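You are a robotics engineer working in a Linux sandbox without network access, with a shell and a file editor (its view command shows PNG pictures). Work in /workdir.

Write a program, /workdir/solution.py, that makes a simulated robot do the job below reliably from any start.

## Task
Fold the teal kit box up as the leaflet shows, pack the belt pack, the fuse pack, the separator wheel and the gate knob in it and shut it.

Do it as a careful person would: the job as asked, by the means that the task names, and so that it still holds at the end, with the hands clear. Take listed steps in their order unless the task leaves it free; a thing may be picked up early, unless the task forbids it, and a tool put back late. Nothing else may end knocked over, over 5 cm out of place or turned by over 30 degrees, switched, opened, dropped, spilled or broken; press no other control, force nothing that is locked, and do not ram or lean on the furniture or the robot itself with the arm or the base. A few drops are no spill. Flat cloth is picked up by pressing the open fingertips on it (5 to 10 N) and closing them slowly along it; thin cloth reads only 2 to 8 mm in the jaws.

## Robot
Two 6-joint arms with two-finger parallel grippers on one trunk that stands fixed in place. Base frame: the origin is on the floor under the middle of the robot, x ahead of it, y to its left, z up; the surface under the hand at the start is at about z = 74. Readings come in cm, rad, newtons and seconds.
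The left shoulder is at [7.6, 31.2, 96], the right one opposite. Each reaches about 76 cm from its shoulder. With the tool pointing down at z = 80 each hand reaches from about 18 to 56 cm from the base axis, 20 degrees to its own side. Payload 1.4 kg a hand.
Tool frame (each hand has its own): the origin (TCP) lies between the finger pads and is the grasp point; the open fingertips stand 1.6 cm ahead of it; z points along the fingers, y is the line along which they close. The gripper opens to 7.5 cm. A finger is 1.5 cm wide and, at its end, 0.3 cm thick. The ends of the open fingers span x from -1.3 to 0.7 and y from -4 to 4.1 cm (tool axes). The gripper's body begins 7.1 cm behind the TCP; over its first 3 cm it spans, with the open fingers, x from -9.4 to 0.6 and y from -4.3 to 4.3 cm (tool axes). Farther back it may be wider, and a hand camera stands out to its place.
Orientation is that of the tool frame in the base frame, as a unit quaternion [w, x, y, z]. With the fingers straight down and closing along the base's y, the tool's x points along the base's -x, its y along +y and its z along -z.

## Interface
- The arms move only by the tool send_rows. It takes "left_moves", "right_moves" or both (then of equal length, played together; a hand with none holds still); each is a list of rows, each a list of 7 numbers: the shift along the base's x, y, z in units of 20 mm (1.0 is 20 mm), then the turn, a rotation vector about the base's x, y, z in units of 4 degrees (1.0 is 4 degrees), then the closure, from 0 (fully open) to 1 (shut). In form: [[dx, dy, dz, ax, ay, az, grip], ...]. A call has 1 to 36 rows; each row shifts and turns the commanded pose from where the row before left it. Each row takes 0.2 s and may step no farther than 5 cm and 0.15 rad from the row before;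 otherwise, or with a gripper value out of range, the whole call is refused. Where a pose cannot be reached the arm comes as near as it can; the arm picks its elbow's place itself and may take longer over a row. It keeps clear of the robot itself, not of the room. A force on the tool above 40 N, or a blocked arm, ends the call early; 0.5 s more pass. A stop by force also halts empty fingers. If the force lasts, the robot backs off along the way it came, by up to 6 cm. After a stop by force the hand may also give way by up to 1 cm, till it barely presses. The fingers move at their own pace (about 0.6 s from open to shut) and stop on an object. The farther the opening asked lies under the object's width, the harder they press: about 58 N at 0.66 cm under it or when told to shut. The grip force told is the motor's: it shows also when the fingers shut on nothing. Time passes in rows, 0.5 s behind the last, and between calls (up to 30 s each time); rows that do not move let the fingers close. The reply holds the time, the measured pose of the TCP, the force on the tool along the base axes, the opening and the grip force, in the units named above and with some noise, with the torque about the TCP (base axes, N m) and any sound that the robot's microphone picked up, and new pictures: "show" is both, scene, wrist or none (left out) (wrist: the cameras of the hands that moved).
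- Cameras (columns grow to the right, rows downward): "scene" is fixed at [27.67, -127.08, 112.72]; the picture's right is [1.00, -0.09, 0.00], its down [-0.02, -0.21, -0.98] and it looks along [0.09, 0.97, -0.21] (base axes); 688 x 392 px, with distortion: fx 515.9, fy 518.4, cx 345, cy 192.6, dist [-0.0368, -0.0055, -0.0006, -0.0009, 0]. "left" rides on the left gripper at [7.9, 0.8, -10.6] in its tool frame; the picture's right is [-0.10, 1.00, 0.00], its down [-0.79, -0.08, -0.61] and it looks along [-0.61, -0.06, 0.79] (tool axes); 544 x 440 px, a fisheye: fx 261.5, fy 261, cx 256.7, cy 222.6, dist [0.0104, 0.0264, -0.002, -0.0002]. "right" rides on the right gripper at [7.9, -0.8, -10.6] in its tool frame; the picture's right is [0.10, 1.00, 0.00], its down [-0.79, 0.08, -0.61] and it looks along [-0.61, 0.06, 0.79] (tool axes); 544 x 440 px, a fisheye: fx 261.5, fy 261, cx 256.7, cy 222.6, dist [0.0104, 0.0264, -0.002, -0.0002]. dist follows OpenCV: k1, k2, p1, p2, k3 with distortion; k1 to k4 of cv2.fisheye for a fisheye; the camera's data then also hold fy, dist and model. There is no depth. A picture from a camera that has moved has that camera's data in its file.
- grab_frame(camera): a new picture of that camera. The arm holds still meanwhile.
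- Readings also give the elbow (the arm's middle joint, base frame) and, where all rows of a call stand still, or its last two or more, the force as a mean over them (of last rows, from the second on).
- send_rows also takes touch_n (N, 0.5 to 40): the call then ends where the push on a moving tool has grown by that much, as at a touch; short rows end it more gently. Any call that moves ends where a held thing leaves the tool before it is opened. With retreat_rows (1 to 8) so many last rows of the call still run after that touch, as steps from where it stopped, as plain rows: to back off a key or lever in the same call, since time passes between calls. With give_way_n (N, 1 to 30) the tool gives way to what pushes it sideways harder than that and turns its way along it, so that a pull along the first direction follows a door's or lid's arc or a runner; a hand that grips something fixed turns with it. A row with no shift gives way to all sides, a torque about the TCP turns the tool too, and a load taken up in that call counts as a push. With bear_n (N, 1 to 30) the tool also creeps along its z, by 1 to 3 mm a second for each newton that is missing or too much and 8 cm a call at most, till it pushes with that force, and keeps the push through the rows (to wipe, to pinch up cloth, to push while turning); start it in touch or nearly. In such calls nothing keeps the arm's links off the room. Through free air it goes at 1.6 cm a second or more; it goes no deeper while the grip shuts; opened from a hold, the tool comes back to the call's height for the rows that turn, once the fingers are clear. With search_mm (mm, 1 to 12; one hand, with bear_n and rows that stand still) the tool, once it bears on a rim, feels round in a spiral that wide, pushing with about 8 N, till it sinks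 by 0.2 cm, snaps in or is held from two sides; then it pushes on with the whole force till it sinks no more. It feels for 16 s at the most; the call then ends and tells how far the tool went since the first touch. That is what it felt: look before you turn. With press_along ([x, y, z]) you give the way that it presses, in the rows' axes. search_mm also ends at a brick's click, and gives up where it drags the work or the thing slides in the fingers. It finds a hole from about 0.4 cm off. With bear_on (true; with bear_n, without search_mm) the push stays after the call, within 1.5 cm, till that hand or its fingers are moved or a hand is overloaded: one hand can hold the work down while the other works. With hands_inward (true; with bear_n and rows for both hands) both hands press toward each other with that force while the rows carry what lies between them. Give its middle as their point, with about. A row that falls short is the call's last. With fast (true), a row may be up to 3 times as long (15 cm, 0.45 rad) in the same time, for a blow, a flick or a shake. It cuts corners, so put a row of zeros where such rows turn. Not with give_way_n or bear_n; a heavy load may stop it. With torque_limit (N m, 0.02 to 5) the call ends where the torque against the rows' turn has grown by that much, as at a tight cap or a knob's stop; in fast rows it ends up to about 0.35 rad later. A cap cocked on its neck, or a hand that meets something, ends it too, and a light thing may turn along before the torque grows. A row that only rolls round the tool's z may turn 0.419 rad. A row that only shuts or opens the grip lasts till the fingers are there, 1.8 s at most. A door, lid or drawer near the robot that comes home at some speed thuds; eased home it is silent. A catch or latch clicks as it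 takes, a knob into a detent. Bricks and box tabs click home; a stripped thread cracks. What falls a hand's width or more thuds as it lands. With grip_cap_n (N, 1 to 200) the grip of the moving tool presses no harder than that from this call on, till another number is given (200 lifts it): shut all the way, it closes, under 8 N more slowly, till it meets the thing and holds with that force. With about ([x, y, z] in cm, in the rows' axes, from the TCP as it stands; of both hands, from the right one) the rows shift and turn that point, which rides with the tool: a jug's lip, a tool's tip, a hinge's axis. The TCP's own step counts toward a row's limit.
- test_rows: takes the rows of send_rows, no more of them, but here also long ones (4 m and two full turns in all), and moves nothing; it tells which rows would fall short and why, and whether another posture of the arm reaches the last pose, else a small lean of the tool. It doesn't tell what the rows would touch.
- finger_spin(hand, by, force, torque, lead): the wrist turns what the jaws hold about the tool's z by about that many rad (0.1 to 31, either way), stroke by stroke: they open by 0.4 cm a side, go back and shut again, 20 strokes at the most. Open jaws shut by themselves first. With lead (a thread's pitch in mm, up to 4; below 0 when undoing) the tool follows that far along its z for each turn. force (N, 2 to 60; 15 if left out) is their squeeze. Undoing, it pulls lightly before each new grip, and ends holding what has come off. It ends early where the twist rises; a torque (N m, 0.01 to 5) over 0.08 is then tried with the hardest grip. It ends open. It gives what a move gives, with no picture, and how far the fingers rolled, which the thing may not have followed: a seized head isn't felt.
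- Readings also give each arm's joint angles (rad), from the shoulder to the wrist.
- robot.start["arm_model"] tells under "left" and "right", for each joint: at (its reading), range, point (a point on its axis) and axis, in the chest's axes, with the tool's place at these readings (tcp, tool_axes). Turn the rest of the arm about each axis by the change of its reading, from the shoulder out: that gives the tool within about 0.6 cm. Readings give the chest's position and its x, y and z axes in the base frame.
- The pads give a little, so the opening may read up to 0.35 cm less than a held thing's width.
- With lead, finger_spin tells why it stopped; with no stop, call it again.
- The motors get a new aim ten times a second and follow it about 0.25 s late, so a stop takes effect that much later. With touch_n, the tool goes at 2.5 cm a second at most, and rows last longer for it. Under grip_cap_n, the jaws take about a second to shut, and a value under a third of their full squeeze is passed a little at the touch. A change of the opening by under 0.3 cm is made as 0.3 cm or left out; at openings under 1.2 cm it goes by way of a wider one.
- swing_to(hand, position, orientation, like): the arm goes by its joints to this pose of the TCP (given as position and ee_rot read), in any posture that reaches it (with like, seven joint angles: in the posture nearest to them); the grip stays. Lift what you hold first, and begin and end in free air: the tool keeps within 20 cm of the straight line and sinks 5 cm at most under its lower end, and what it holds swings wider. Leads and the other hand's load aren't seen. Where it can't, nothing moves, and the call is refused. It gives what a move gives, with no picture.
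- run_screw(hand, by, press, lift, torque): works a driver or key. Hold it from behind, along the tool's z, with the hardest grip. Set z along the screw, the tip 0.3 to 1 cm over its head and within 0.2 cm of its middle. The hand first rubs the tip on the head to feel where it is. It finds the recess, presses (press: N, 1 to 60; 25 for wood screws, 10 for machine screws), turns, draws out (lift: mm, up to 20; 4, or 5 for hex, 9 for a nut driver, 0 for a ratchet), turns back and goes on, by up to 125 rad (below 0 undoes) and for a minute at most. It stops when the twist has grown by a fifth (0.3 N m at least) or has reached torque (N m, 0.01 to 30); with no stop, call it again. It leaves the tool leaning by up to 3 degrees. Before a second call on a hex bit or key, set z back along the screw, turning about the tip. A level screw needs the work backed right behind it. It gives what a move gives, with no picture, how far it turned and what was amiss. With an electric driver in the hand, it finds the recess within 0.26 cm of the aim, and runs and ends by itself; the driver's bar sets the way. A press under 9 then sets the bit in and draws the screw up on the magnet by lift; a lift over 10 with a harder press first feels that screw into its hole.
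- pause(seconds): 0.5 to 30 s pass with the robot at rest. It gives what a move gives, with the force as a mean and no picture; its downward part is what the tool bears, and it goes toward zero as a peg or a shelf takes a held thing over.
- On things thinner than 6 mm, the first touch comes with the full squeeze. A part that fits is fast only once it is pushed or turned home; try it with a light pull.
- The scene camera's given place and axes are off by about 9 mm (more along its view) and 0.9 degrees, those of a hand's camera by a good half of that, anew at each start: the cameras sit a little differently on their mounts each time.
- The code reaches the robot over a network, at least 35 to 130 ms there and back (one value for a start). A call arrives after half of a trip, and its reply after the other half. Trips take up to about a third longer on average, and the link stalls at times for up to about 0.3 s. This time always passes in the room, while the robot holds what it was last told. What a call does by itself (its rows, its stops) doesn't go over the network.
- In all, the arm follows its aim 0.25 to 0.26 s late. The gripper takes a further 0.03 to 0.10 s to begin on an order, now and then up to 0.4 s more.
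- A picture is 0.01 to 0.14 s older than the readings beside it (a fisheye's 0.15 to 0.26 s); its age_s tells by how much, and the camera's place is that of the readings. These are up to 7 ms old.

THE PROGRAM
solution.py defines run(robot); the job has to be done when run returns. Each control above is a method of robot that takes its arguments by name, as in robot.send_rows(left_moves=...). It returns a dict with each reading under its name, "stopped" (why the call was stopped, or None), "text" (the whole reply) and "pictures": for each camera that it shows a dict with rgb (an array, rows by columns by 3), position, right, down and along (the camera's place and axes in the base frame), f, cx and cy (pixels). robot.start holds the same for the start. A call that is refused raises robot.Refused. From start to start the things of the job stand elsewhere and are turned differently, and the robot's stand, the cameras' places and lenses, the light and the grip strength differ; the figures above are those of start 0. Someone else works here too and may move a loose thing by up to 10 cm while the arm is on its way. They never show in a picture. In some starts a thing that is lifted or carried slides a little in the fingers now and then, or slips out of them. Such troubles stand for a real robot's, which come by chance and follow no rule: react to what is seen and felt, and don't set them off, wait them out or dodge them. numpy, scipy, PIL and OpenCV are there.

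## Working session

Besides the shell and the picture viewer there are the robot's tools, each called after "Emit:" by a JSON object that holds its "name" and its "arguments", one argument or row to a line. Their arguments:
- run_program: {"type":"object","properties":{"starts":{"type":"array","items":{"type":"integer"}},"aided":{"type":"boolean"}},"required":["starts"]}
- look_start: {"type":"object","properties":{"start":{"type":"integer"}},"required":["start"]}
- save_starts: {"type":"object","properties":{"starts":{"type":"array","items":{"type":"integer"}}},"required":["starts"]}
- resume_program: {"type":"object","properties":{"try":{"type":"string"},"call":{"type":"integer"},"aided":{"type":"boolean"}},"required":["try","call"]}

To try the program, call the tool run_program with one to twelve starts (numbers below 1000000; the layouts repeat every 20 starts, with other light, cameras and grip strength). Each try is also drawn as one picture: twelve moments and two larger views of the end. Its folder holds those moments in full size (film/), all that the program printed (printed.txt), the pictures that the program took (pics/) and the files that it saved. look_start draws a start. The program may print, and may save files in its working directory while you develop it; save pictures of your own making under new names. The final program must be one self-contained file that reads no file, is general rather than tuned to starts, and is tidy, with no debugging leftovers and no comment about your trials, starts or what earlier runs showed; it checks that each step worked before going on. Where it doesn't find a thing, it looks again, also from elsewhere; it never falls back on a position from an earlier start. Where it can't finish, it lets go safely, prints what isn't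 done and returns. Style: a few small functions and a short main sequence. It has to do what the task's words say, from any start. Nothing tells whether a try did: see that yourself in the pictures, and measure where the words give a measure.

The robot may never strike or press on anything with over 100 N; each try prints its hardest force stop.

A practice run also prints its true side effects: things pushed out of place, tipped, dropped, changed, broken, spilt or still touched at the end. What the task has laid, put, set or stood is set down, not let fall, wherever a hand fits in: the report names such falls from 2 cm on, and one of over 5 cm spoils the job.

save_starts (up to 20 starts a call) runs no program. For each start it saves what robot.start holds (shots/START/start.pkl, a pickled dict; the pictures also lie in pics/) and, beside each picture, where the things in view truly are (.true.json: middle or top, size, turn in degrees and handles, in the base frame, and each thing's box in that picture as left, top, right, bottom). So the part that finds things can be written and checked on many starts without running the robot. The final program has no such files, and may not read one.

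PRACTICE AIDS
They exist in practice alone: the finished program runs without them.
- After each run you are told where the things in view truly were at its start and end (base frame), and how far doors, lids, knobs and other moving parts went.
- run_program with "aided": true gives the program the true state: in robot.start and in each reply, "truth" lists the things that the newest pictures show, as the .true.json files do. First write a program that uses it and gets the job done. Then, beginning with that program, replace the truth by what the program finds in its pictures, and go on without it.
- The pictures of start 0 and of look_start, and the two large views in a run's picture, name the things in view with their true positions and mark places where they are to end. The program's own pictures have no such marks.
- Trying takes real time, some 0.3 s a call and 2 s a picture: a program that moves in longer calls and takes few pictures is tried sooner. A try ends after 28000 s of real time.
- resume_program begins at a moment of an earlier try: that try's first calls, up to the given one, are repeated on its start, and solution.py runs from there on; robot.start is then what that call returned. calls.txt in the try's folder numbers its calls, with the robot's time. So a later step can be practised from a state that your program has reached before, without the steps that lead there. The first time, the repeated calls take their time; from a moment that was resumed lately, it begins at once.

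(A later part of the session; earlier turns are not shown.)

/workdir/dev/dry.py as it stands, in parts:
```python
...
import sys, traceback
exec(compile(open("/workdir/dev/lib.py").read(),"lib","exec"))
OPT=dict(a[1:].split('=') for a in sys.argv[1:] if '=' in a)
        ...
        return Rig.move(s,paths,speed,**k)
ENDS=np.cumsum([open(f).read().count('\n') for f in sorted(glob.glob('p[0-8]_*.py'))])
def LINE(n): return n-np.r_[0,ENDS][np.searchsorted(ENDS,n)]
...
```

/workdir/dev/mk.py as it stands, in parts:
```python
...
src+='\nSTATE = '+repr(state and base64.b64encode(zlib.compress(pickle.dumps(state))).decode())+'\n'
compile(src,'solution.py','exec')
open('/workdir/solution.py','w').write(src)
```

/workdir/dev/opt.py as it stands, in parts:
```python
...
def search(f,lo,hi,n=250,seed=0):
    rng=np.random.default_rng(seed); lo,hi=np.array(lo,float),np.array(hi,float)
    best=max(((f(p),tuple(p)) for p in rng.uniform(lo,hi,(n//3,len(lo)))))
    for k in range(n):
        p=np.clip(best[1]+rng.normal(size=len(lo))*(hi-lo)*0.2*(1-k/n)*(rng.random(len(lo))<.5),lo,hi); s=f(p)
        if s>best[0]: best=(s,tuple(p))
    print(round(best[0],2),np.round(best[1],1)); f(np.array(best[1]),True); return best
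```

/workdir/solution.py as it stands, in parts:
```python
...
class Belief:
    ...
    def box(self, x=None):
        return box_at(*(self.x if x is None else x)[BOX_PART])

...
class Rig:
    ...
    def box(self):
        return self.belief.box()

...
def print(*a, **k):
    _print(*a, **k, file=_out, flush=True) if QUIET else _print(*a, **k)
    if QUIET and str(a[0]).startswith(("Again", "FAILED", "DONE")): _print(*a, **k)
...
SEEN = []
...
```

View /tmp/a.png

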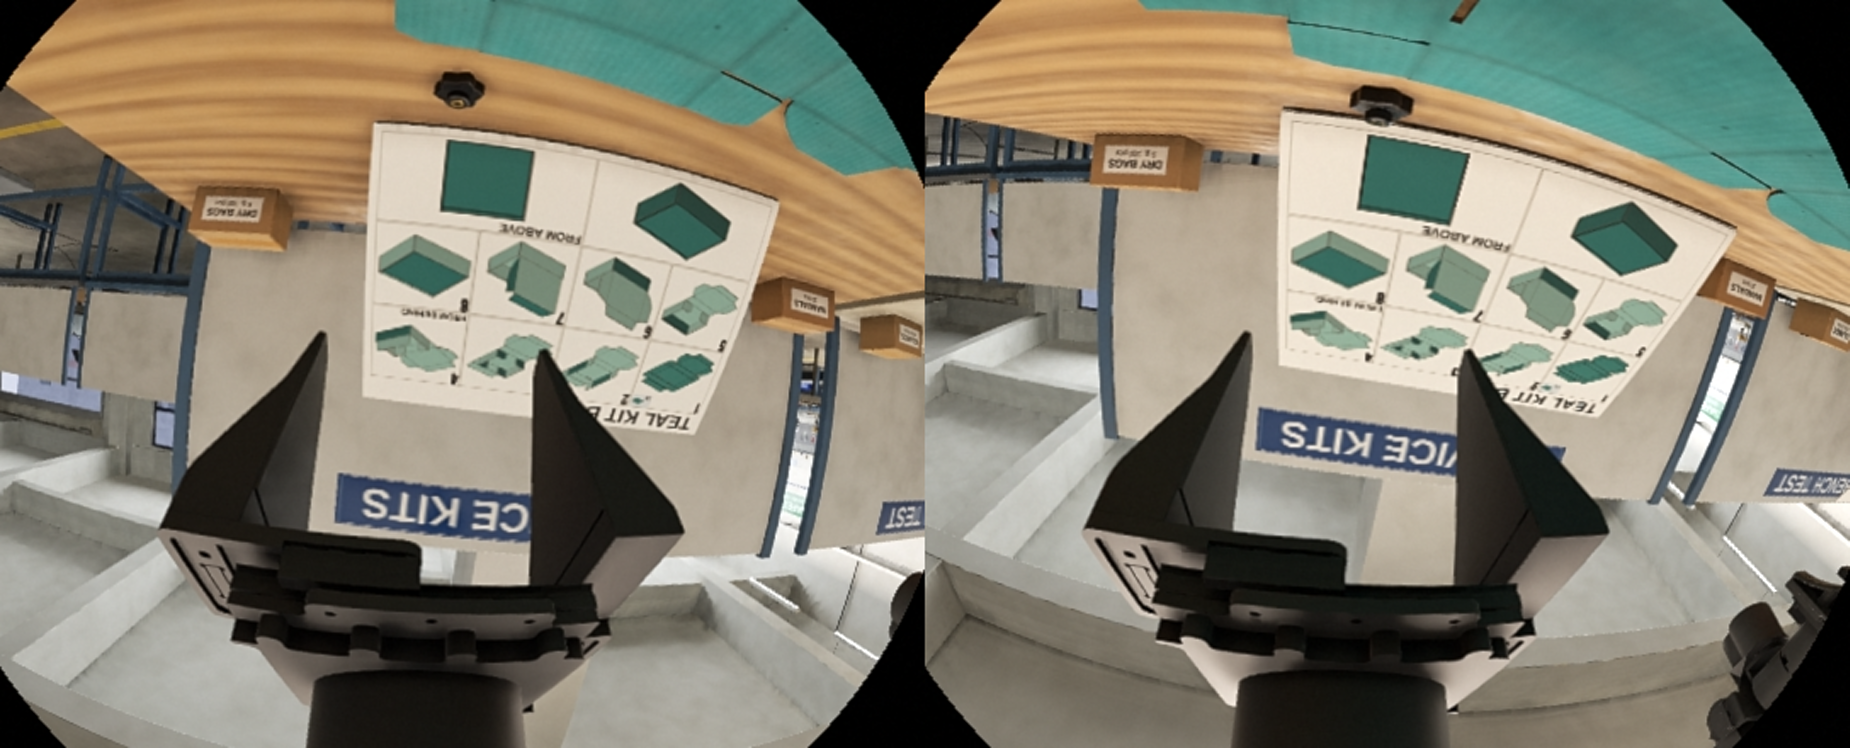

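```bash
cd /workdir/dev; cat > final.py <<'EOF'
#!/usr/bin/env python3
"""Builds the tidy solution.py."""
import glob, os, re, subprocess
os.chdir('/workdir/dev')
HEAD = '''"""Folds the teal kit box, packs the four things in it and shuts it.

The hand cameras' pictures are matched against a model of the box. That gives its place and crease angles, and also
what the arms' readings are off by. Each crease is bent past square so that it springs back to about square, is then
measured, and is worked again if need be.
"""
'''
src = ''.join(open(f).read() for f in sorted(glob.glob('p[0-8]_*.py')))
src = HEAD + ''.join(l for l in src.splitlines(True) if not l.rstrip().endswith('# dbg'))
src = re.sub(r'\n{4,}', '\n\n\n', src)
compile(src, 'solution.py', 'exec')
assert not re.search(r'\b(note|mark|compare|note_things)\(|SEEN\b|dbg|truth|open\(', src)
open('/workdir/solution.py', 'w').write(src)
print(len(src.splitlines()), 'lines')
EOF
chmod +x final.py; ./final.py; python3 -m pyflakes ../solution.py 2>&1 | head; cd ..; python3 -c "import solution"; rm -rf __pycache__; mkdir -p dev/v1; cp dev/p?_*.py solution.py dev/v1/
```

```text
1514 lines
python3.13: No module named pyflakes
```

Emit:
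{"name": "run_program", "arguments": {
  "starts": [100,102,104,105,106,107,113,114,115,116]
}}

```text
start 100: the program ran to its end; ended at 1239 s after 672 calls; force stops 0; side effects: none; picture: runs/076_start100/film.png
truly, at the start (base frame, cm): teal kit box middle [32.0, 1.9, 74.1], turned 17.0 degrees; belt pack middle [56.0, 30.4, 74.9], turned 25.0 degrees; teal kit box inside top [32.0, 2.1, 74.3], turned 17.0 degrees; fuse pack middle [35.5, 45.5, 74.8], turned 66.0 degrees; separator wheel middle [57.4, -37.0, 74.9], turned -140.0 degrees; gate knob middle [35.5, -34.7, 75.0], turned -30.0 degrees; teal kit box wall top middle [36.0, -11.5, 74.1], turned to -0.0 degrees (shut 90.0, open 0.0); teal kit box front wall middle [35.1, -8.6, 74.1], turned to -0.0 degrees (shut 90.0, open 0.0); teal kit box inner wall middle [36.9, -14.4, 74.1], turned to -0.0 degrees (shut 90.0, open 0.0); teal kit box left front ear middle [23.2, -11.9, 74.1], turned to -0.0 degrees (shut 90.0, open 0.0); teal kit box left side middle [20.1, -1.6, 74.1], turned to 0.0 degrees (shut 90.0, open 0.0); teal kit box lid flap middle [23.1, 31.9, 74.1], turned to 0.0 degrees (shut 90.0, open 0.0); teal kit box right front ear middle [47.0, -4.9, 74.1], turned to -0.0 degrees (shut 90.0, open 0.0); teal kit box right side middle [43.9, 5.4, 74.1], turned to 0.0 degrees (shut 90.0, open 0.0); teal kit box right lid wing middle [36.7, 25.9, 74.1], turned to 0.0 degrees (shut 90.0, open 0.0); teal kit box lid middle [26.0, 22.4, 74.1], turned to 0.0 degrees (shut 90.0, open 0.0)
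truly, at the end (base frame, cm): teal kit box middle [38.0, -3.6, 74.1], turned 1.0 degrees; belt pack middle [41.4, -1.1, 75.2], turned 1.0 degrees; teal kit box inside top [38.0, -3.5, 74.3], turned 1.0 degrees; fuse pack middle [33.5, -0.7, 75.1], turned 1.0 degrees; separator wheel middle [41.6, -7.7, 75.2], turned -57.0 degrees; gate knob middle [34.5, -7.6, 75.3], turned 54.0 degrees; teal kit box wall top middle [38.1, -11.5, 79.7], turned to 89.3 degrees (shut 90.0, open 0.0); teal kit box front wall middle [38.1, -11.8, 76.9], turned to 89.5 degrees (shut 90.0, open 0.0); teal kit box inner wall middle [38.1, -11.1, 77.0], turned to 90.0 degrees (shut 90.0, open 0.0); teal kit box lid flap middle [38.1, -10.7, 77.3], turned to 87.5 degrees (shut 90.0, open 0.0); teal kit box back wall middle [37.9, 4.6, 76.9], turned to 87.8 degrees (shut 90.0, open 0.0); teal kit box lid middle [38.0, -2.9, 79.6], turned to 92.2 degrees (shut 90.0, open 0.0); teal kit box left back ear middle [31.2, 4.1, 76.9], turned to 89.5 degrees (shut 90.0, open 0.0); teal kit box right back ear middle [44.6, 4.3, 76.9], turned to 89.5 degrees (shut 90.0, open 0.0); teal kit box left lid wing middle [29.2, -3.4, 77.6], turned to 99.2 degrees (shut 90.0, open 0.0); teal kit box left side middle [28.3, -3.8, 76.9], turned to 89.3 degrees (shut 90.0, open 0.0)
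truly, parts that move: teal kit box wall top turns from 90 (shut) to 0 (open) degrees: -0 at the start, -0.3 to 97.5 on the way, 89.3 at the end; teal kit box front wall turns from 90 (shut) to 0 (open) degrees: -0 at the start, -0.1 to 90.5 on the way, 89.5 at the end; teal kit box inner wall turns from 90 (shut) to 0 (open) degrees: -0 at the start, -0 to 109.4 on the way, 90 at the end; teal kit box left front ear turns from 90 (shut) to 0 (open) degrees: -0 at the start, -27 to 172 on the way, 89.6 at the end; teal kit box left side turns from 90 (shut) to 0 (open) degrees: 0 at the start, 0 to 146 on the way, 89.3 at the end; teal kit box lid flap turns from 90 (shut) to 0 (open) degrees: 0 at the start, 0 to 109.3 on the way, 87.5 at the end; teal kit box right front ear turns from 90 (shut) to 0 (open) degrees: -0 at the start, -50.3 to 172 on the way, 89.6 at the end; teal kit box right side turns from 90 (shut) to 0 (open) degrees: 0 at the start, 0 to 152.5 on the way, 90.4 at the end
The box is folded, packed and shut.

start 102: the program ran to its end; ended at 1290 s after 694 calls; force stops 0; side effects: none; picture: runs/076_start102/film.png
truly, at the start (base frame, cm): teal kit box middle [35.8, -1.5, 74.1], turned -3.0 degrees; belt pack middle [41.7, 39.2, 74.9], turned 58.0 degrees; teal kit box inside top [35.8, -1.3, 74.3], turned -3.0 degrees; fuse pack middle [33.6, 51.9, 74.8], turned 39.0 degrees; separator wheel middle [38.2, -34.1, 74.9], turned 90.0 degrees; gate knob middle [55.0, -11.4, 75.0], turned -49.0 degrees; teal kit box lid middle [37.1, 19.8, 74.1], turned to 0.0 degrees (shut 90.0, open 0.0); teal kit box left lid wing middle [25.8, 20.8, 74.1], turned to 0.0 degrees (shut 90.0, open 0.0); teal kit box lid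 flap middle [37.7, 29.7, 74.1], turned to 0.0 degrees (shut 90.0, open 0.0); teal kit box back wall middle [36.5, 9.4, 74.1], turned to -0.0 degrees (shut 90.0, open 0.0); teal kit box left side middle [23.4, -0.8, 74.1], turned to 0.0 degrees (shut 90.0, open 0.0); teal kit box left front ear middle [22.8, -11.5, 74.1], turned to -0.0 degrees (shut 90.0, open 0.0); teal kit box left back ear middle [24.1, 10.0, 74.1], turned to 0.0 degrees (shut 90.0, open 0.0); teal kit box right lid wing middle [48.4, 19.4, 74.1], turned to 0.0 degrees (shut 90.0, open 0.0); teal kit box front wall middle [35.2, -12.4, 74.1], turned to -0.0 degrees (shut 90.0, open 0.0); teal kit box wall top middle [35.0, -15.5, 74.1], turned to -0.0 degrees (shut 90.0, open 0.0)
truly, at the end (base frame, cm): teal kit box middle [38.6, -3.5, 74.1], turned 1.0 degrees; belt pack middle [42.1, -0.6, 75.2], turned 1.0 degrees; teal kit box inside top [38.6, -3.4, 74.3], turned 1.0 degrees; fuse pack middle [34.1, -0.7, 75.1], turned 1.0 degrees; separator wheel middle [42.0, -7.8, 75.2], turned 172.0 degrees; gate knob middle [35.1, -7.5, 75.3], turned 6.0 degrees; teal kit box wall top middle [38.7, -11.4, 79.7], turned to 88.6 degrees (shut 90.0, open 0.0); teal kit box front wall middle [38.7, -11.7, 76.9], turned to 89.5 degrees (shut 90.0, open 0.0); teal kit box inner wall middle [38.7, -11.0, 77.0], turned to 90.7 degrees (shut 90.0, open 0.0); teal kit box lid flap middle [38.7, -10.6, 76.9], turned to 86.2 degrees (shut 90.0, open 0.0); teal kit box back wall middle [38.5, 4.7, 76.9], turned to 87.8 degrees (shut 90.0, open 0.0); teal kit box lid middle [38.6, -2.8, 79.4], turned to 93.7 degrees (shut 90.0, open 0.0); teal kit box left back ear middle [31.8, 4.2, 76.9], turned to 89.6 degrees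 (shut 90.0, open 0.0); teal kit box right back ear middle [45.3, 4.4, 76.9], turned to 89.6 degrees (shut 90.0, open 0.0); teal kit box left side middle [29.0, -3.7, 76.9], turned to 89.5 degrees (shut 90.0, open 0.0); teal kit box left lid wing middle [29.7, -3.2, 77.3], turned to 97.5 degrees (shut 90.0, open 0.0)
truly, parts that move: teal kit box lid turns from 90 (shut) to 0 (open) degrees: 0 at the start, -1.2 to 93.7 on the way, 93.7 at the end; teal kit box left lid wing turns from 90 (shut) to 0 (open) degrees: 0 at the start, 0 to 164.5 on the way, 97.5 at the end; teal kit box lid flap turns from 90 (shut) to 0 (open) degrees: 0 at the start, 0 to 104.4 on the way, 86.2 at the end; teal kit box back wall turns from 90 (shut) to 0 (open) degrees: -0 at the start, -0.1 to 90.5 on the way, 87.8 at the end; teal kit box left side turns from 90 (shut) to 0 (open) degrees: 0 at the start, 0 to 145.8 on the way, 89.5 at the end; teal kit box left front ear turns from 90 (shut) to 0 (open) degrees: -0 at the start, -26.3 to 172 on the way, 89.6 at the end; teal kit box left back ear turns from 90 (shut) to 0 (open) degrees: 0 at the start, -26.3 to 170.7 on the way, 89.6 at the end; teal kit box right lid wing turns from 90 (shut) to 0 (open) degrees: 0 at the start, 0 to 169.3 on the way, 100 at the end
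Again: the fuse pack is not where it was.
The box is folded, packed and shut.

start 104: the program ran to its end; ended at 1720 s after 901 calls; force stops 1, the hardest at 44 N; side effects: none; picture: runs/076_start104/film.png
truly, at the start (base frame, cm): teal kit box middle [33.3, -13.9, 74.1], turned -15.0 degrees; belt pack middle [60.4, 22.3, 74.9], turned 111.0 degrees; teal kit box inside top [33.3, -13.8, 74.3], turned -15.0 degrees; fuse pack middle [32.4, 26.3, 74.8], turned -98.0 degrees; separator wheel middle [61.7, -35.4, 74.9], turned 74.0 degrees; gate knob middle [22.6, -47.1, 75.0], turned 166.0 degrees; teal kit box left back ear middle [24.0, -0.4, 74.1], turned to 0.0 degrees (shut 90.0, open 0.0); teal kit box front wall middle [30.5, -24.5, 74.1], turned to -0.0 degrees (shut 90.0, open 0.0); teal kit box left lid wing middle [27.7, 9.9, 74.1], turned to 0.0 degrees (shut 90.0, open 0.0); teal kit box wall top middle [29.8, -27.5, 74.1], turned to -0.0 degrees (shut 90.0, open 0.0); teal kit box right front ear middle [42.6, -27.5, 74.1], turned to -0.0 degrees (shut 90.0, open 0.0); teal kit box inner wall middle [29.0, -30.4, 74.1], turned to -0.0 degrees (shut 90.0, open 0.0); teal kit box back wall middle [36.0, -3.4, 74.1], turned to -0.0 degrees (shut 90.0, open 0.0); teal kit box lid middle [38.6, 6.7, 74.1], turned to 0.0 degrees (shut 90.0, open 0.0); teal kit box right side middle [45.3, -17.0, 74.1], turned to 0.0 degrees (shut 90.0, open 0.0); teal kit box left side middle [21.2, -10.8, 74.1], turned to 0.0 degrees (shut 90.0, open 0.0)
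truly, at the end (base frame, cm): teal kit box middle [38.9, -4.1, 74.1], turned 1.0 degrees; belt pack middle [42.0, -1.3, 75.2], turned -178.0 degrees; teal kit box inside top [38.9, -3.9, 74.3], turned 1.0 degrees; fuse pack middle [34.4, -1.3, 75.1], turned 1.0 degrees; separator wheel middle [42.1, -7.8, 75.2], turned 137.0 degrees; gate knob middle [35.4, -8.0, 75.3], turned -87.0 degrees; teal kit box wall top middle [39.0, -11.9, 79.7], turned to 88.0 degrees (shut 90.0, open 0.0); teal kit box front wall middle [39.0, -12.3, 76.9], turned to 89.5 degrees (shut 90.0, open 0.0); teal kit box inner wall middle [39.0, -11.6, 77.0], turned to 91.2 degrees (shut 90.0, open 0.0); teal kit box lid flap middle [39.0, -11.1, 77.3], turned to 87.3 degrees (shut 90.0, open 0.0); teal kit box back wall middle [38.7, 4.2, 76.9], turned to 87.8 degrees (shut 90.0, open 0.0); teal kit box lid middle [38.8, -3.4, 79.6], turned to 92.5 degrees (shut 90.0, open 0.0); teal kit box left back ear middle [32.0, 3.6, 76.9], turned to 89.5 degrees (shut 90.0, open 0.0); teal kit box left lid wing middle [29.9, -3.9, 77.5], turned to 97.9 degrees (shut 90.0, open 0.0); teal kit box left side middle [29.2, -4.3, 76.9], turned to 89.3 degrees (shut 90.0, open 0.0); teal kit box right back ear middle [45.4, 3.9, 76.8], turned to 89.5 degrees (shut 90.0, open 0.0)
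truly, parts that move: teal kit box left back ear turns from 90 (shut) to 0 (open) degrees: 0 at the start, -27.9 to 172 on the way, 89.5 at the end; teal kit box front wall turns from 90 (shut) to 0 (open) degrees: -0 at the start, -0.1 to 90.5 on the way, 89.5 at the end; teal kit box left lid wing turns from 90 (shut) to 0 (open) degrees: 0 at the start, 0 to 165.7 on the way, 97.9 at the end; teal kit box wall top turns from 90 (shut) to 0 (open) degrees: -0 at the start, -0.4 to 97 on the way, 88 at the end; teal kit box right front ear turns from 90 (shut) to 0 (open) degrees: -0 at the start, -70 to 172 on the way, 89.6 at the end; teal kit box inner wall turns from 90 (shut) to 0 (open) degrees: -0 at the start, -0 to 111 on the way, 91.2 at the end; teal kit box back wall turns from 90 (shut) to 0 (open) degrees: -0 at the start, -0.1 to 90.5 on the way, 87.8 at the end; teal kit box lid turns from 90 (shut) to 0 (open) degrees: 0 at the start, -0.5 to 92.5 on the way, 92.5 at the end
Again: a move was stopped.
The box is folded, packed and shut.

start 105: the program ran to its end; ended at 1380 s after 729 calls; force stops 0; side effects: none; picture: runs/076_start105/film.png
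truly, at the start (base frame, cm): teal kit box middle [46.4, -11.5, 74.1], turned 38.0 degrees; belt pack middle [57.7, 38.9, 74.9], turned 67.0 degrees; teal kit box inside top [46.3, -11.4, 74.3], turned 38.0 degrees; fuse pack middle [62.5, 17.1, 74.8], turned 37.0 degrees; separator wheel middle [62.2, -45.1, 74.9], turned 90.0 degrees; gate knob middle [35.7, -42.0, 75.0], turned -61.0 degrees; teal kit box left side middle [36.6, -19.1, 74.1], turned to 0.0 degrees (shut 90.0, open 0.0); teal kit box left front ear middle [43.2, -27.6, 74.1], turned to -0.0 degrees (shut 90.0, open 0.0); teal kit box left back ear middle [30.0, -10.6, 74.1], turned to 0.0 degrees (shut 90.0, open 0.0); teal kit box front wall middle [53.1, -20.2, 74.1], turned to -0.0 degrees (shut 90.0, open 0.0); teal kit box back wall middle [39.7, -2.9, 74.1], turned to -0.0 degrees (shut 90.0, open 0.0); teal kit box wall top middle [55.0, -22.6, 74.1], turned to -0.0 degrees (shut 90.0, open 0.0); teal kit box left lid wing middle [24.2, -1.3, 74.1], turned to 0.0 degrees (shut 90.0, open 0.0); teal kit box inner wall middle [56.8, -25.0, 74.1], turned to -0.0 degrees (shut 90.0, open 0.0); teal kit box lid middle [33.4, 5.4, 74.1], turned to -0.0 degrees (shut 90.0, open 0.0); teal kit box lid flap middle [27.3, 13.2, 74.1], turned to 0.0 degrees (shut 90.0, open 0.0)
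truly, at the end (base frame, cm): teal kit box middle [37.6, -4.5, 74.1], turned 1.0 degrees; belt pack middle [40.9, -1.9, 75.2], turned 1.0 degrees; teal kit box inside top [37.6, -4.3, 74.3], turned 1.0 degrees; fuse pack middle [32.9, -1.6, 75.1], turned 1.0 degrees; separator wheel middle [41.1, -8.3, 75.2], turned 159.0 degrees; gate knob middle [34.0, -8.2, 75.3], turned 34.0 degrees; teal kit box wall top middle [37.8, -12.3, 79.7], turned to 89.2 degrees (shut 90.0, open 0.0); teal kit box front wall middle [37.8, -12.7, 76.9], turned to 89.5 degrees (shut 90.0, open 0.0); teal kit box inner wall middle [37.8, -11.9, 77.0], turned to 90.0 degrees (shut 90.0, open 0.0); teal kit box lid flap middle [37.7, -11.5, 77.4], turned to 87.7 degrees (shut 90.0, open 0.0); teal kit box lid middle [37.6, -3.8, 79.7], turned to 92.0 degrees (shut 90.0, open 0.0); teal kit box back wall middle [37.5, 3.8, 76.9], turned to 87.7 degrees (shut 90.0, open 0.0); teal kit box left lid wing middle [28.6, -4.3, 77.6], turned to 95.4 degrees (shut 90.0, open 0.0); teal kit box left side middle [28.0, -4.6, 76.9], turned to 89.3 degrees (shut 90.0, open 0.0); teal kit box left back ear middle [30.8, 3.3, 76.9], turned to 89.5 degrees (shut 90.0, open 0.0); teal kit box right back ear middle [44.2, 3.5, 76.9], turned to 89.5 degrees (shut 90.0, open 0.0)
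truly, parts that move: teal kit box left side turns from 90 (shut) to 0 (open) degrees: 0 at the start, 0 to 146.4 on the way, 89.3 at the end; teal kit box left front ear turns from 90 (shut) to 0 (open) degrees: -0 at the start, -27.9 to 171.3 on the way, 89.6 at the end; teal kit box left back ear turns from 90 (shut) to 0 (open) degrees: 0 at the start, -27.9 to 172 on the way, 89.5 at the end; teal kit box front wall turns from 90 (shut) to 0 (open) degrees: -0 at the start, -0.1 to 90.5 on the way, 89.5 at the end; teal kit box back wall turns from 90 (shut) to 0 (open) degrees: -0 at the start, -0.1 to 90.5 on the way, 87.7 at the end; teal kit box wall top turns from 90 (shut) to 0 (open) degrees: -0 at the start, -0.4 to 97 on the way, 89.2 at the end; teal kit box left lid wing turns from 90 (shut) to 0 (open) degrees: 0 at the start, 0 to 161.8 on the way, 95.4 at the end; teal kit box inner wall turns from 90 (shut) to 0 (open) degrees: -0 at the start, -0 to 110.9 on the way, 90 at the end
Again: the finger slipped off the card's edge.
Again: the gate knob is not in the fingers.
Again: the gate knob is not where it was.
The box is folded, packed and shut.

start 106: the program ran to its end; ended at 1847 s after 990 calls; force stops 1, the hardest at 43 N; side effects: none; picture: runs/076_start106/film.png
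truly, at the start (base frame, cm): teal kit box middle [44.1, -11.1, 74.1], turned -16.0 degrees; belt pack middle [49.7, 37.3, 74.9], turned 18.0 degrees; teal kit box inside top [44.1, -10.9, 74.3], turned -16.0 degrees; fuse pack middle [29.3, 30.2, 74.8], turned 83.0 degrees; separator wheel middle [40.9, -40.5, 74.9], turned 130.0 degrees; gate knob middle [61.0, -35.8, 75.0], turned 84.0 degrees; teal kit box left lid wing middle [39.2, 12.9, 74.1], turned to 0.0 degrees (shut 90.0, open 0.0); teal kit box left back ear middle [35.1, 2.7, 74.1], turned to 0.0 degrees (shut 90.0, open 0.0); teal kit box left front ear middle [29.2, -18.0, 74.1], turned to -0.0 degrees (shut 90.0, open 0.0); teal kit box left side middle [32.1, -7.6, 74.1], turned to 0.0 degrees (shut 90.0, open 0.0); teal kit box front wall middle [41.1, -21.6, 74.1], turned to -0.0 degrees (shut 90.0, open 0.0); teal kit box wall top middle [40.2, -24.5, 74.1], turned to -0.0 degrees (shut 90.0, open 0.0); teal kit box lid middle [50.0, 9.4, 74.1], turned to 0.0 degrees (shut 90.0, open 0.0); teal kit box back wall middle [47.1, -0.6, 74.1], turned to -0.0 degrees (shut 90.0, open 0.0); teal kit box inner wall middle [39.4, -27.5, 74.1], turned to -0.0 degrees (shut 90.0, open 0.0); teal kit box lid flap middle [52.7, 19.0, 74.1], turned to 0.0 degrees (shut 90.0, open 0.0)
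truly, at the end (base frame, cm): teal kit box middle [37.2, -3.4, 74.1], turned 1.0 degrees; belt pack middle [40.6, -0.7, 75.2], turned 1.0 degrees; teal kit box inside top [37.2, -3.2, 74.3], turned 1.0 degrees; fuse pack middle [32.9, -0.6, 75.1], turned -180.0 degrees; separator wheel middle [40.2, -7.5, 75.2], turned -140.0 degrees; gate knob middle [33.3, -7.1, 75.3], turned 166.0 degrees; teal kit box wall top middle [37.3, -11.3, 79.7], turned to 89.0 degrees (shut 90.0, open 0.0); teal kit box front wall middle [37.3, -11.6, 76.9], turned to 89.5 degrees (shut 90.0, open 0.0); teal kit box inner wall middle [37.3, -10.9, 77.0], turned to 90.2 degrees (shut 90.0, open 0.0); teal kit box lid flap middle [37.3, -10.4, 77.1], turned to 86.6 degrees (shut 90.0, open 0.0); teal kit box back wall middle [37.1, 4.9, 76.9], turned to 87.8 degrees (shut 90.0, open 0.0); teal kit box left back ear middle [30.4, 4.4, 76.9], turned to 89.5 degrees (shut 90.0, open 0.0); teal kit box lid middle [37.2, -2.7, 79.5], turned to 93.2 degrees (shut 90.0, open 0.0); teal kit box right back ear middle [43.8, 4.5, 76.8], turned to 89.5 degrees (shut 90.0, open 0.0); teal kit box left side middle [27.5, -3.5, 76.9], turned to 89.4 degrees (shut 90.0, open 0.0); teal kit box left lid wing middle [28.2, -3.1, 77.4], turned to 95.8 degrees (shut 90.0, open 0.0)
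truly, parts that move: teal kit box left lid wing turns from 90 (shut) to 0 (open) degrees: 0 at the start, 0 to 162.5 on the way, 95.8 at the end; teal kit box left back ear turns from 90 (shut) to 0 (open) degrees: 0 at the start, -27.9 to 172 on the way, 89.5 at the end; teal kit box left front ear turns from 90 (shut) to 0 (open) degrees: -0 at the start, -27.9 to 172 on the way, 89.6 at the end; teal kit box left side turns from 90 (shut) to 0 (open) degrees: 0 at the start, 0 to 146.8 on the way, 89.4 at the end; teal kit box front wall turns from 90 (shut) to 0 (open) degrees: -0 at the start, -0.1 to 90.5 on the way, 89.5 at the end; teal kit box wall top turns from 90 (shut) to 0 (open) degrees: -0 at the start, -0.4 to 96.7 on the way, 89 at the end; teal kit box lid turns from 90 (shut) to 0 (open) degrees: 0 at the start, -0.5 to 93.2 on the way, 93.2 at the end; teal kit box back wall turns from 90 (shut) to 0 (open) degrees: -0 at the start, -0.1 to 90.5 on the way, 87.8 at the end
Again: there is nothing under the fingers.
Again: a move was stopped.
Again: the finger slipped off the card's edge.
Again: the finger slipped off the card's edge.
Again: the finger slipped off the card's edge.
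Again: the finger slipped off the card's edge.
The box is folded, packed and shut.

start 107: the program ran to its end; ended at 1200 s after 667 calls; force stops 0; side effects: none; picture: runs/076_start107/film.png
truly, at the start (base frame, cm): teal kit box middle [33.8, -2.8, 74.1], turned 13.0 degrees; belt pack middle [61.7, 39.8, 74.9], turned -46.0 degrees; teal kit box inside top [33.7, -2.6, 74.3], turned 13.0 degrees; fuse pack middle [41.7, 32.3, 74.8], turned -117.0 degrees; separator wheel middle [29.7, -37.4, 74.9], turned 55.0 degrees; gate knob middle [45.6, -39.8, 75.0], turned 88.0 degrees; teal kit box wall top middle [36.9, -16.4, 74.1], turned to -0.0 degrees (shut 90.0, open 0.0); teal kit box front wall middle [36.2, -13.4, 74.1], turned to -0.0 degrees (shut 90.0, open 0.0); teal kit box inner wall middle [37.6, -19.4, 74.1], turned to -0.0 degrees (shut 90.0, open 0.0); teal kit box back wall middle [31.3, 7.9, 74.1], turned to -0.0 degrees (shut 90.0, open 0.0); teal kit box left front ear middle [24.1, -16.0, 74.1], turned to -0.0 degrees (shut 90.0, open 0.0); teal kit box lid middle [29.0, 18.0, 74.1], turned to 0.0 degrees (shut 90.0, open 0.0); teal kit box right front ear middle [48.3, -10.5, 74.1], turned to -0.0 degrees (shut 90.0, open 0.0); teal kit box right back ear middle [43.4, 10.5, 74.1], turned to 0.0 degrees (shut 90.0, open 0.0); teal kit box right lid wing middle [39.9, 20.9, 74.1], turned to 0.0 degrees (shut 90.0, open 0.0); teal kit box left back ear middle [19.3, 4.9, 74.1], turned to 0.0 degrees (shut 90.0, open 0.0)
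truly, at the end (base frame, cm): teal kit box middle [37.8, -3.9, 74.1], turned 0.0 degrees; belt pack middle [41.1, -1.3, 75.2], turned 1.0 degrees; teal kit box inside top [37.8, -3.7, 74.3], turned 0.0 degrees; fuse pack middle [33.0, -0.9, 75.1], turned -180.0 degrees; separator wheel middle [41.1, -8.0, 75.2], turned 143.0 degrees; gate knob middle [34.3, -8.1, 75.3], turned 175.0 degrees; teal kit box wall top middle [37.8, -11.7, 79.7], turned to 88.8 degrees (shut 90.0, open 0.0); teal kit box front wall middle [37.8, -12.1, 76.9], turned to 89.5 degrees (shut 90.0, open 0.0); teal kit box inner wall middle [37.8, -11.3, 77.0], turned to 90.4 degrees (shut 90.0, open 0.0); teal kit box lid flap middle [37.8, -10.9, 77.2], turned to 87.1 degrees (shut 90.0, open 0.0); teal kit box back wall middle [37.7, 4.4, 76.9], turned to 87.8 degrees (shut 90.0, open 0.0); teal kit box lid middle [37.8, -3.2, 79.6], turned to 92.7 degrees (shut 90.0, open 0.0); teal kit box left back ear middle [31.0, 3.9, 76.9], turned to 89.5 degrees (shut 90.0, open 0.0); teal kit box left side middle [28.1, -3.9, 76.9], turned to 89.4 degrees (shut 90.0, open 0.0); teal kit box left lid wing middle [28.8, -3.6, 77.5], turned to 95.4 degrees (shut 90.0, open 0.0); teal kit box right back ear middle [44.4, 4.0, 76.8], turned to 89.5 degrees (shut 90.0, open 0.0)
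truly, parts that move: teal kit box wall top turns from 90 (shut) to 0 (open) degrees: -0 at the start, -0.4 to 96.9 on the way, 88.8 at the end; teal kit box front wall turns from 90 (shut) to 0 (open) degrees: -0 at the start, -0.2 to 90.5 on the way, 89.5 at the end; teal kit box inner wall turns from 90 (shut) to 0 (open) degrees: -0 at the start, -0 to 111.5 on the way, 90.4 at the end; teal kit box back wall turns from 90 (shut) to 0 (open) degrees: -0 at the start, -0.1 to 90.5 on the way, 87.8 at the end; teal kit box left front ear turns from 90 (shut) to 0 (open) degrees: -0 at the start, -27.3 to 172 on the way, 89.6 at the end; teal kit box lid turns from 90 (shut) to 0 (open) degrees: 0 at the start, -0.5 to 92.7 on the way, 92.7 at the end; teal kit box right front ear turns from 90 (shut) to 0 (open) degrees: -0 at the start, -70 to 172 on the way, 89.6 at the end; teal kit box right back ear turns from 90 (shut) to 0 (open) degrees: 0 at the start, -70 to 172 on the way, 89.5 at the end
The box is folded, packed and shut.

start 113: the program ran to its end; ended at 1264 s after 704 calls; force stops 0; side effects: none; picture: runs/076_start113/film.png
truly, at the start (base frame, cm): teal kit box middle [45.7, -13.4, 74.1], turned -7.0 degrees; belt pack middle [53.9, 39.2, 74.9], turned 177.0 degrees; teal kit box inside top [45.7, -13.2, 74.3], turned -7.0 degrees; fuse pack middle [31.6, 28.5, 74.8], turned -73.0 degrees; separator wheel middle [66.3, -24.2, 74.9], turned 10.0 degrees; gate knob middle [46.6, -40.8, 75.0], turned -144.0 degrees; teal kit box left lid wing middle [37.3, 9.6, 74.1], turned to 0.0 degrees (shut 90.0, open 0.0); teal kit box front wall middle [44.3, -24.2, 74.1], turned to -0.0 degrees (shut 90.0, open 0.0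); teal kit box wall top middle [43.9, -27.3, 74.1], turned to -0.0 degrees (shut 90.0, open 0.0); teal kit box left front ear middle [32.0, -22.4, 74.1], turned to -0.0 degrees (shut 90.0, open 0.0); teal kit box inner wall middle [43.5, -30.3, 74.1], turned to -0.0 degrees (shut 90.0, open 0.0); teal kit box left back ear middle [34.8, -1.1, 74.1], turned to 0.0 degrees (shut 90.0, open 0.0); teal kit box left side middle [33.4, -11.8, 74.1], turned to 0.0 degrees (shut 90.0, open 0.0); teal kit box lid middle [48.5, 7.8, 74.1], turned to 0.0 degrees (shut 90.0, open 0.0); teal kit box right front ear middle [56.6, -25.7, 74.1], turned to -0.0 degrees (shut 90.0, open 0.0); teal kit box back wall middle [47.1, -2.6, 74.1], turned to -0.0 degrees (shut 90.0, open 0.0)
truly, at the end (base frame, cm): teal kit box middle [36.9, -3.7, 74.1], turned 1.0 degrees; belt pack middle [40.1, -1.1, 75.2], turned -178.0 degrees; teal kit box inside top [36.9, -3.5, 74.3], turned 1.0 degrees; fuse pack middle [32.2, -0.9, 75.1], turned 1.0 degrees; separator wheel middle [40.2, -7.8, 75.2], turned 60.0 degrees; gate knob middle [33.5, -7.7, 75.3], turned -80.0 degrees; teal kit box wall top middle [37.1, -11.6, 79.7], turned to 88.6 degrees (shut 90.0, open 0.0); teal kit box front wall middle [37.1, -11.9, 76.9], turned to 89.5 degrees (shut 90.0, open 0.0); teal kit box inner wall middle [37.1, -11.2, 77.0], turned to 90.6 degrees (shut 90.0, open 0.0); teal kit box lid flap middle [37.1, -10.7, 77.4], turned to 87.6 degrees (shut 90.0, open 0.0); teal kit box back wall middle [36.8, 4.6, 76.9], turned to 87.7 degrees (shut 90.0, open 0.0); teal kit box lid middle [36.9, -3.0, 79.7], turned to 92.1 degrees (shut 90.0, open 0.0); teal kit box left back ear middle [30.0, 4.0, 76.9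], turned to 89.5 degrees (shut 90.0, open 0.0); teal kit box left lid wing middle [28.0, -3.5, 77.6], turned to 97.1 degrees (shut 90.0, open 0.0); teal kit box right back ear middle [43.4, 4.3, 76.8], turned to 89.5 degrees (shut 90.0, open 0.0); teal kit box left side middle [27.3, -3.9, 76.9], turned to 89.3 degrees (shut 90.0, open 0.0)
truly, parts that move: teal kit box left lid wing turns from 90 (shut) to 0 (open) degrees: 0 at the start, 0 to 164.6 on the way, 97.1 at the end; teal kit box front wall turns from 90 (shut) to 0 (open) degrees: -0 at the start, -0.6 to 90.5 on the way, 89.5 at the end; teal kit box wall top turns from 90 (shut) to 0 (open) degrees: -0 at the start, -0.4 to 97.3 on the way, 88.6 at the end; teal kit box left front ear turns from 90 (shut) to 0 (open) degrees: -0 at the start, -24.2 to 172 on the way, 89.6 at the end; teal kit box inner wall turns from 90 (shut) to 0 (open) degrees: -0 at the start, -0 to 112.3 on the way, 90.6 at the end; teal kit box left back ear turns from 90 (shut) to 0 (open) degrees: 0 at the start, -24.2 to 172 on the way, 89.5 at the end; teal kit box left side turns from 90 (shut) to 0 (open) degrees: 0 at the start, 0 to 145 on the way, 89.3 at the end; teal kit box lid turns from 90 (shut) to 0 (open) degrees: 0 at the start, -1.5 to 92.1 on the way, 92.1 at the end
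Again: there is nothing under the fingers.
Again: the belt pack is not where it was.
Again: the gate knob is not where it was.
The box is folded, packed and shut.

start 114: the program ran to its end; ended at 1223 s after 664 calls; force stops 0; side effects: none; picture: runs/076_start114/film.png
truly, at the start (base frame, cm): teal kit box middle [37.0, -19.0, 74.1], turned -12.0 degrees; belt pack middle [66.3, 28.4, 74.9], turned -168.0 degrees; teal kit box inside top [37.1, -18.8, 74.3], turned -12.0 degrees; fuse pack middle [42.2, 19.5, 74.8], turned 172.0 degrees; separator wheel middle [44.0, -53.6, 74.9], turned -158.0 degrees; gate knob middle [51.5, -41.0, 75.0], turned -3.0 degrees; teal kit box left lid wing middle [30.5, 4.6, 74.1], turned to 0.0 degrees (shut 90.0, open 0.0); teal kit box left back ear middle [27.2, -5.9, 74.1], turned to 0.0 degrees (shut 90.0, open 0.0); teal kit box wall top middle [34.1, -32.7, 74.1], turned to -0.0 degrees (shut 90.0, open 0.0); teal kit box front wall middle [34.8, -29.7, 74.1], turned to -0.0 degrees (shut 90.0, open 0.0); teal kit box inner wall middle [33.5, -35.7, 74.1], turned to -0.0 degrees (shut 90.0, open 0.0); teal kit box lid middle [41.5, 1.9, 74.1], turned to 0.0 degrees (shut 90.0, open 0.0); teal kit box back wall middle [39.3, -8.3, 74.1], turned to -0.0 degrees (shut 90.0, open 0.0); teal kit box left front ear middle [22.7, -26.9, 74.1], turned to -0.0 degrees (shut 90.0, open 0.0); teal kit box left side middle [24.9, -16.4, 74.1], turned to 0.0 degrees (shut 90.0, open 0.0); teal kit box lid flap middle [43.6, 11.6, 74.1], turned to 0.0 degrees (shut 90.0, open 0.0)
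truly, at the end (base frame, cm): teal kit box middle [38.2, -4.2, 74.1], turned 0.0 degrees; belt pack middle [41.6, -1.5, 75.2], turned -179.0 degrees; teal kit box inside top [38.2, -4.0, 74.3], turned 0.0 degrees; fuse pack middle [33.9, -1.2, 75.1], turned 180.0 degrees; separator wheel middle [41.4, -8.4, 75.2], turned -52.0 degrees; gate knob middle [34.6, -7.8, 75.3], turned 80.0 degrees; teal kit box wall top middle [38.2, -12.0, 79.7], turned to 89.5 degrees (shut 90.0, open 0.0); teal kit box front wall middle [38.2, -12.4, 76.9], turned to 89.5 degrees (shut 90.0, open 0.0); teal kit box inner wall middle [38.2, -11.6, 76.9], turned to 89.7 degrees (shut 90.0, open 0.0); teal kit box lid flap middle [38.2, -11.2, 76.9], turned to 86.1 degrees (shut 90.0, open 0.0); teal kit box back wall middle [38.1, 4.1, 76.9], turned to 87.8 degrees (shut 90.0, open 0.0); teal kit box lid middle [38.2, -3.5, 79.4], turned to 93.7 degrees (shut 90.0, open 0.0); teal kit box left back ear middle [31.4, 3.7, 76.9], turned to 89.6 degrees (shut 90.0, open 0.0); teal kit box left side middle [28.5, -4.2, 76.9], turned to 89.5 degrees (shut 90.0, open 0.0); teal kit box left lid wing middle [29.3, -3.8, 77.3], turned to 98.5 degrees (shut 90.0, open 0.0); teal kit box right back ear middle [44.8, 3.7, 76.8], turned to 89.5 degrees (shut 90.0, open 0.0)
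truly, parts that move: teal kit box left lid wing turns from 90 (shut) to 0 (open) degrees: 0 at the start, 0 to 166.7 on the way, 98.5 at the end; teal kit box left back ear turns from 90 (shut) to 0 (open) degrees: 0 at the start, -27.8 to 168.2 on the way, 89.6 at the end; teal kit box wall top turns from 90 (shut) to 0 (open) degrees: -0 at the start, -0.3 to 97.1 on the way, 89.5 at the end; teal kit box front wall turns from 90 (shut) to 0 (open) degrees: -0 at the start, -0.1 to 90.5 on the way, 89.5 at the end; teal kit box inner wall turns from 90 (shut) to 0 (open) degrees: -0 at the start, -0 to 109.9 on the way, 89.7 at the end; teal kit box lid turns from 90 (shut) to 0 (open) degrees: 0 at the start, -0.5 to 93.7 on the way, 93.7 at the end; teal kit box back wall turns from 90 (shut) to 0 (open) degrees: -0 at the start, -0.1 to 90.5 on the way, 87.8 at the end; teal kit box left front ear turns from 90 (shut) to 0 (open) degrees: -0 at the start, -27.9 to 172 on the way, 89.6 at the end
The box is folded, packed and shut.

start 115: the program ran to its end; ended at 1385 s after 758 calls; force stops 0; side effects: none; picture: runs/076_start115/film.png
truly, at the start (base frame, cm): teal kit box middle [39.1, -5.3, 74.1], turned 9.0 degrees; belt pack middle [62.1, 26.2, 74.9], turned 84.0 degrees; teal kit box inside top [39.1, -5.2, 74.3], turned 9.0 degrees; fuse pack middle [62.2, 13.4, 74.8], turned -69.0 degrees; separator wheel middle [47.6, -34.2, 74.9], turned -48.0 degrees; gate knob middle [38.2, -47.0, 75.0], turned 85.0 degrees; teal kit box left front ear middle [28.5, -17.9, 74.1], turned to -0.0 degrees (shut 90.0, open 0.0); teal kit box inner wall middle [41.7, -22.2, 74.1], turned to -0.0 degrees (shut 90.0, open 0.0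); teal kit box wall top middle [41.3, -19.2, 74.1], turned to -0.0 degrees (shut 90.0, open 0.0); teal kit box front wall middle [40.8, -16.1, 74.1], turned to -0.0 degrees (shut 90.0, open 0.0); teal kit box lid flap middle [34.4, 25.6, 74.1], turned to 0.0 degrees (shut 90.0, open 0.0); teal kit box left side middle [26.9, -7.2, 74.1], turned to 0.0 degrees (shut 90.0, open 0.0); teal kit box right front ear middle [53.0, -14.1, 74.1], turned to -0.0 degrees (shut 90.0, open 0.0); teal kit box lid middle [35.9, 15.7, 74.1], turned to 0.0 degrees (shut 90.0, open 0.0); teal kit box left lid wing middle [24.7, 14.4, 74.1], turned to 0.0 degrees (shut 90.0, open 0.0); teal kit box left back ear middle [25.3, 3.4, 74.1], turned to 0.0 degrees (shut 90.0, open 0.0)
truly, at the end (base frame, cm): teal kit box middle [38.3, -4.2, 74.1], turned 1.0 degrees; belt pack middle [41.5, -1.4, 75.2], turned -179.0 degrees; teal kit box inside top [38.3, -4.0, 74.3], turned 1.0 degrees; fuse pack middle [33.7, -0.9, 75.1], turned 0.0 degrees; separator wheel middle [41.9, -7.9, 75.2], turned 33.0 degrees; gate knob middle [35.0, -7.9, 75.3], turned -173.0 degrees; teal kit box wall top middle [38.4, -12.0, 79.7], turned to 89.7 degrees (shut 90.0, open 0.0); teal kit box front wall middle [38.4, -12.3, 76.9], turned to 89.5 degrees (shut 90.0, open 0.0); teal kit box inner wall middle [38.4, -11.6, 76.9], turned to 89.6 degrees (shut 90.0, open 0.0); teal kit box lid flap middle [38.4, -11.2, 76.9], turned to 86.0 degrees (shut 90.0, open 0.0); teal kit box back wall middle [38.2, 4.1, 76.9], turned to 87.8 degrees (shut 90.0, open 0.0); teal kit box lid middle [38.3, -3.5, 79.4], turned to 93.8 degrees (shut 90.0, open 0.0); teal kit box left back ear middle [31.5, 3.6, 76.9],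 turned to 89.6 degrees (shut 90.0, open 0.0); teal kit box left side middle [28.6, -4.3, 76.9], turned to 89.5 degrees (shut 90.0, open 0.0); teal kit box left lid wing middle [29.3, -3.8, 77.3], turned to 96.0 degrees (shut 90.0, open 0.0); teal kit box right back ear middle [44.9, 3.8, 76.9], turned to 89.5 degrees (shut 90.0, open 0.0)
truly, parts that move: teal kit box left front ear turns from 90 (shut) to 0 (open) degrees: -0 at the start, -27.9 to 172 on the way, 89.6 at the end; teal kit box inner wall turns from 90 (shut) to 0 (open) degrees: -0 at the start, -0 to 109.5 on the way, 89.6 at the end; teal kit box wall top turns from 90 (shut) to 0 (open) degrees: -0 at the start, -0.4 to 97.2 on the way, 89.7 at the end; teal kit box front wall turns from 90 (shut) to 0 (open) degrees: -0 at the start, -0.1 to 90.5 on the way, 89.5 at the end; teal kit box lid flap turns from 90 (shut) to 0 (open) degrees: 0 at the start, 0 to 107.9 on the way, 86 at the end; teal kit box left side turns from 90 (shut) to 0 (open) degrees: 0 at the start, 0 to 146.3 on the way, 89.5 at the end; teal kit box right front ear turns from 90 (shut) to 0 (open) degrees: -0 at the start, -52.1 to 171.7 on the way, 89.6 at the end; teal kit box lid turns from 90 (shut) to 0 (open) degrees: 0 at the start, -0.7 to 93.8 on the way, 93.8 at the end
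Again: there is nothing under the fingers.
Again: the fuse pack is not where it was.
Again: the finger slipped off the card's edge.
Again: the finger slipped off the card's edge.
Again: the finger slipped off the card's edge.
The box is folded, packed and shut.

start 116: the program ran to its end; ended at 1555 s after 812 calls; force stops 0; side effects: none; picture: runs/076_start116/film.png
truly, at the start (base frame, cm): teal kit box middle [41.7, -8.7, 74.1], turned -18.0 degrees; belt pack middle [38.4, 37.9, 74.9], turned 15.0 degrees; teal kit box inside top [41.8, -8.5, 74.3], turned -18.0 degrees; fuse pack middle [57.1, 29.4, 74.8], turned -69.0 degrees; separator wheel middle [40.5, -38.4, 74.9], turned -151.0 degrees; gate knob middle [58.2, -43.9, 75.0], turned 20.0 degrees; teal kit box inner wall middle [36.5, -24.9, 74.1], turned to -0.0 degrees (shut 90.0, open 0.0); teal kit box wall top middle [37.4, -22.0, 74.1], turned to -0.0 degrees (shut 90.0, open 0.0); teal kit box left lid wing middle [37.6, 15.4, 74.1], turned to 0.0 degrees (shut 90.0, open 0.0); teal kit box front wall middle [38.4, -19.1, 74.1], turned to -0.0 degrees (shut 90.0, open 0.0); teal kit box lid flap middle [51.4, 21.1, 74.1], turned to 0.0 degrees (shut 90.0, open 0.0); teal kit box left front ear middle [26.6, -15.1, 74.1], turned to -0.0 degrees (shut 90.0, open 0.0); teal kit box right front ear middle [50.2, -22.7, 74.1], turned to -0.0 degrees (shut 90.0, open 0.0)
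truly, at the end (base frame, cm): teal kit box middle [37.6, -3.3, 74.1], turned 1.0 degrees; belt pack middle [41.0, -0.8, 75.2], turned 2.0 degrees; teal kit box inside top [37.6, -3.1, 74.3], turned 1.0 degrees; fuse pack middle [33.0, -0.5, 75.1], turned 1.0 degrees; separator wheel middle [41.1, -7.4, 75.2], turned -64.0 degrees; gate knob middle [34.2, -7.2, 75.3], turned 109.0 degrees; teal kit box wall top middle [37.8, -11.2, 79.7], turned to 89.2 degrees (shut 90.0, open 0.0); teal kit box front wall middle [37.8, -11.5, 76.9], turned to 89.5 degrees (shut 90.0, open 0.0); teal kit box inner wall middle [37.8, -10.8, 77.0], turned to 90.1 degrees (shut 90.0, open 0.0); teal kit box lid flap middle [37.8, -10.3, 77.1], turned to 86.6 degrees (shut 90.0, open 0.0); teal kit box back wall middle [37.5, 5.0, 76.9], turned to 87.8 degrees (shut 90.0, open 0.0); teal kit box left back ear middle [30.8, 4.4, 76.9], turned to 89.6 degrees (shut 90.0, open 0.0); teal kit box lid middle [37.6, -2.6, 79.5], turned to 93.3 degrees (shut 90.0, open 0.0); teal kit box right back ear middle [44.1, 4.7, 76.8], turned to 89.5 degrees (shut 90.0, open 0.0); teal kit box left side middle [28.0, -3.5, 76.9], turned to 89.4 degrees (shut 90.0, open 0.0); teal kit box left lid wing middle [28.6, -3.1, 77.4], turned to 94.9 degrees (shut 90.0, open 0.0)
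truly, parts that move: teal kit box inner wall turns from 90 (shut) to 0 (open) degrees: -0 at the start, -0 to 109.9 on the way, 90.1 at the end; teal kit box wall top turns from 90 (shut) to 0 (open) degrees: -0 at the start, -0.3 to 97.3 on the way, 89.2 at the end; teal kit box left lid wing turns from 90 (shut) to 0 (open) degrees: 0 at the start, 0 to 161.2 on the way, 94.9 at the end; teal kit box front wall turns from 90 (shut) to 0 (open) degrees: -0 at the start, -0.2 to 90.5 on the way, 89.5 at the end; teal kit box lid flap turns from 90 (shut) to 0 (open) degrees: 0 at the start, 0 to 106.2 on the way, 86.6 at the end; teal kit box left front ear turns from 90 (shut) to 0 (open) degrees: -0 at the start, -27.9 to 172 on the way, 89.6 at the end; teal kit box right front ear turns from 90 (shut) to 0 (open) degrees: -0 at the start, -62.7 to 172 on the way, 89.6 at the end; teal kit box lid turns from 90 (shut) to 0 (open) degrees: 0 at the start, -0.5 to 93.3 on the way, 93.3 at the end
The box is folded, packed and shut.
```

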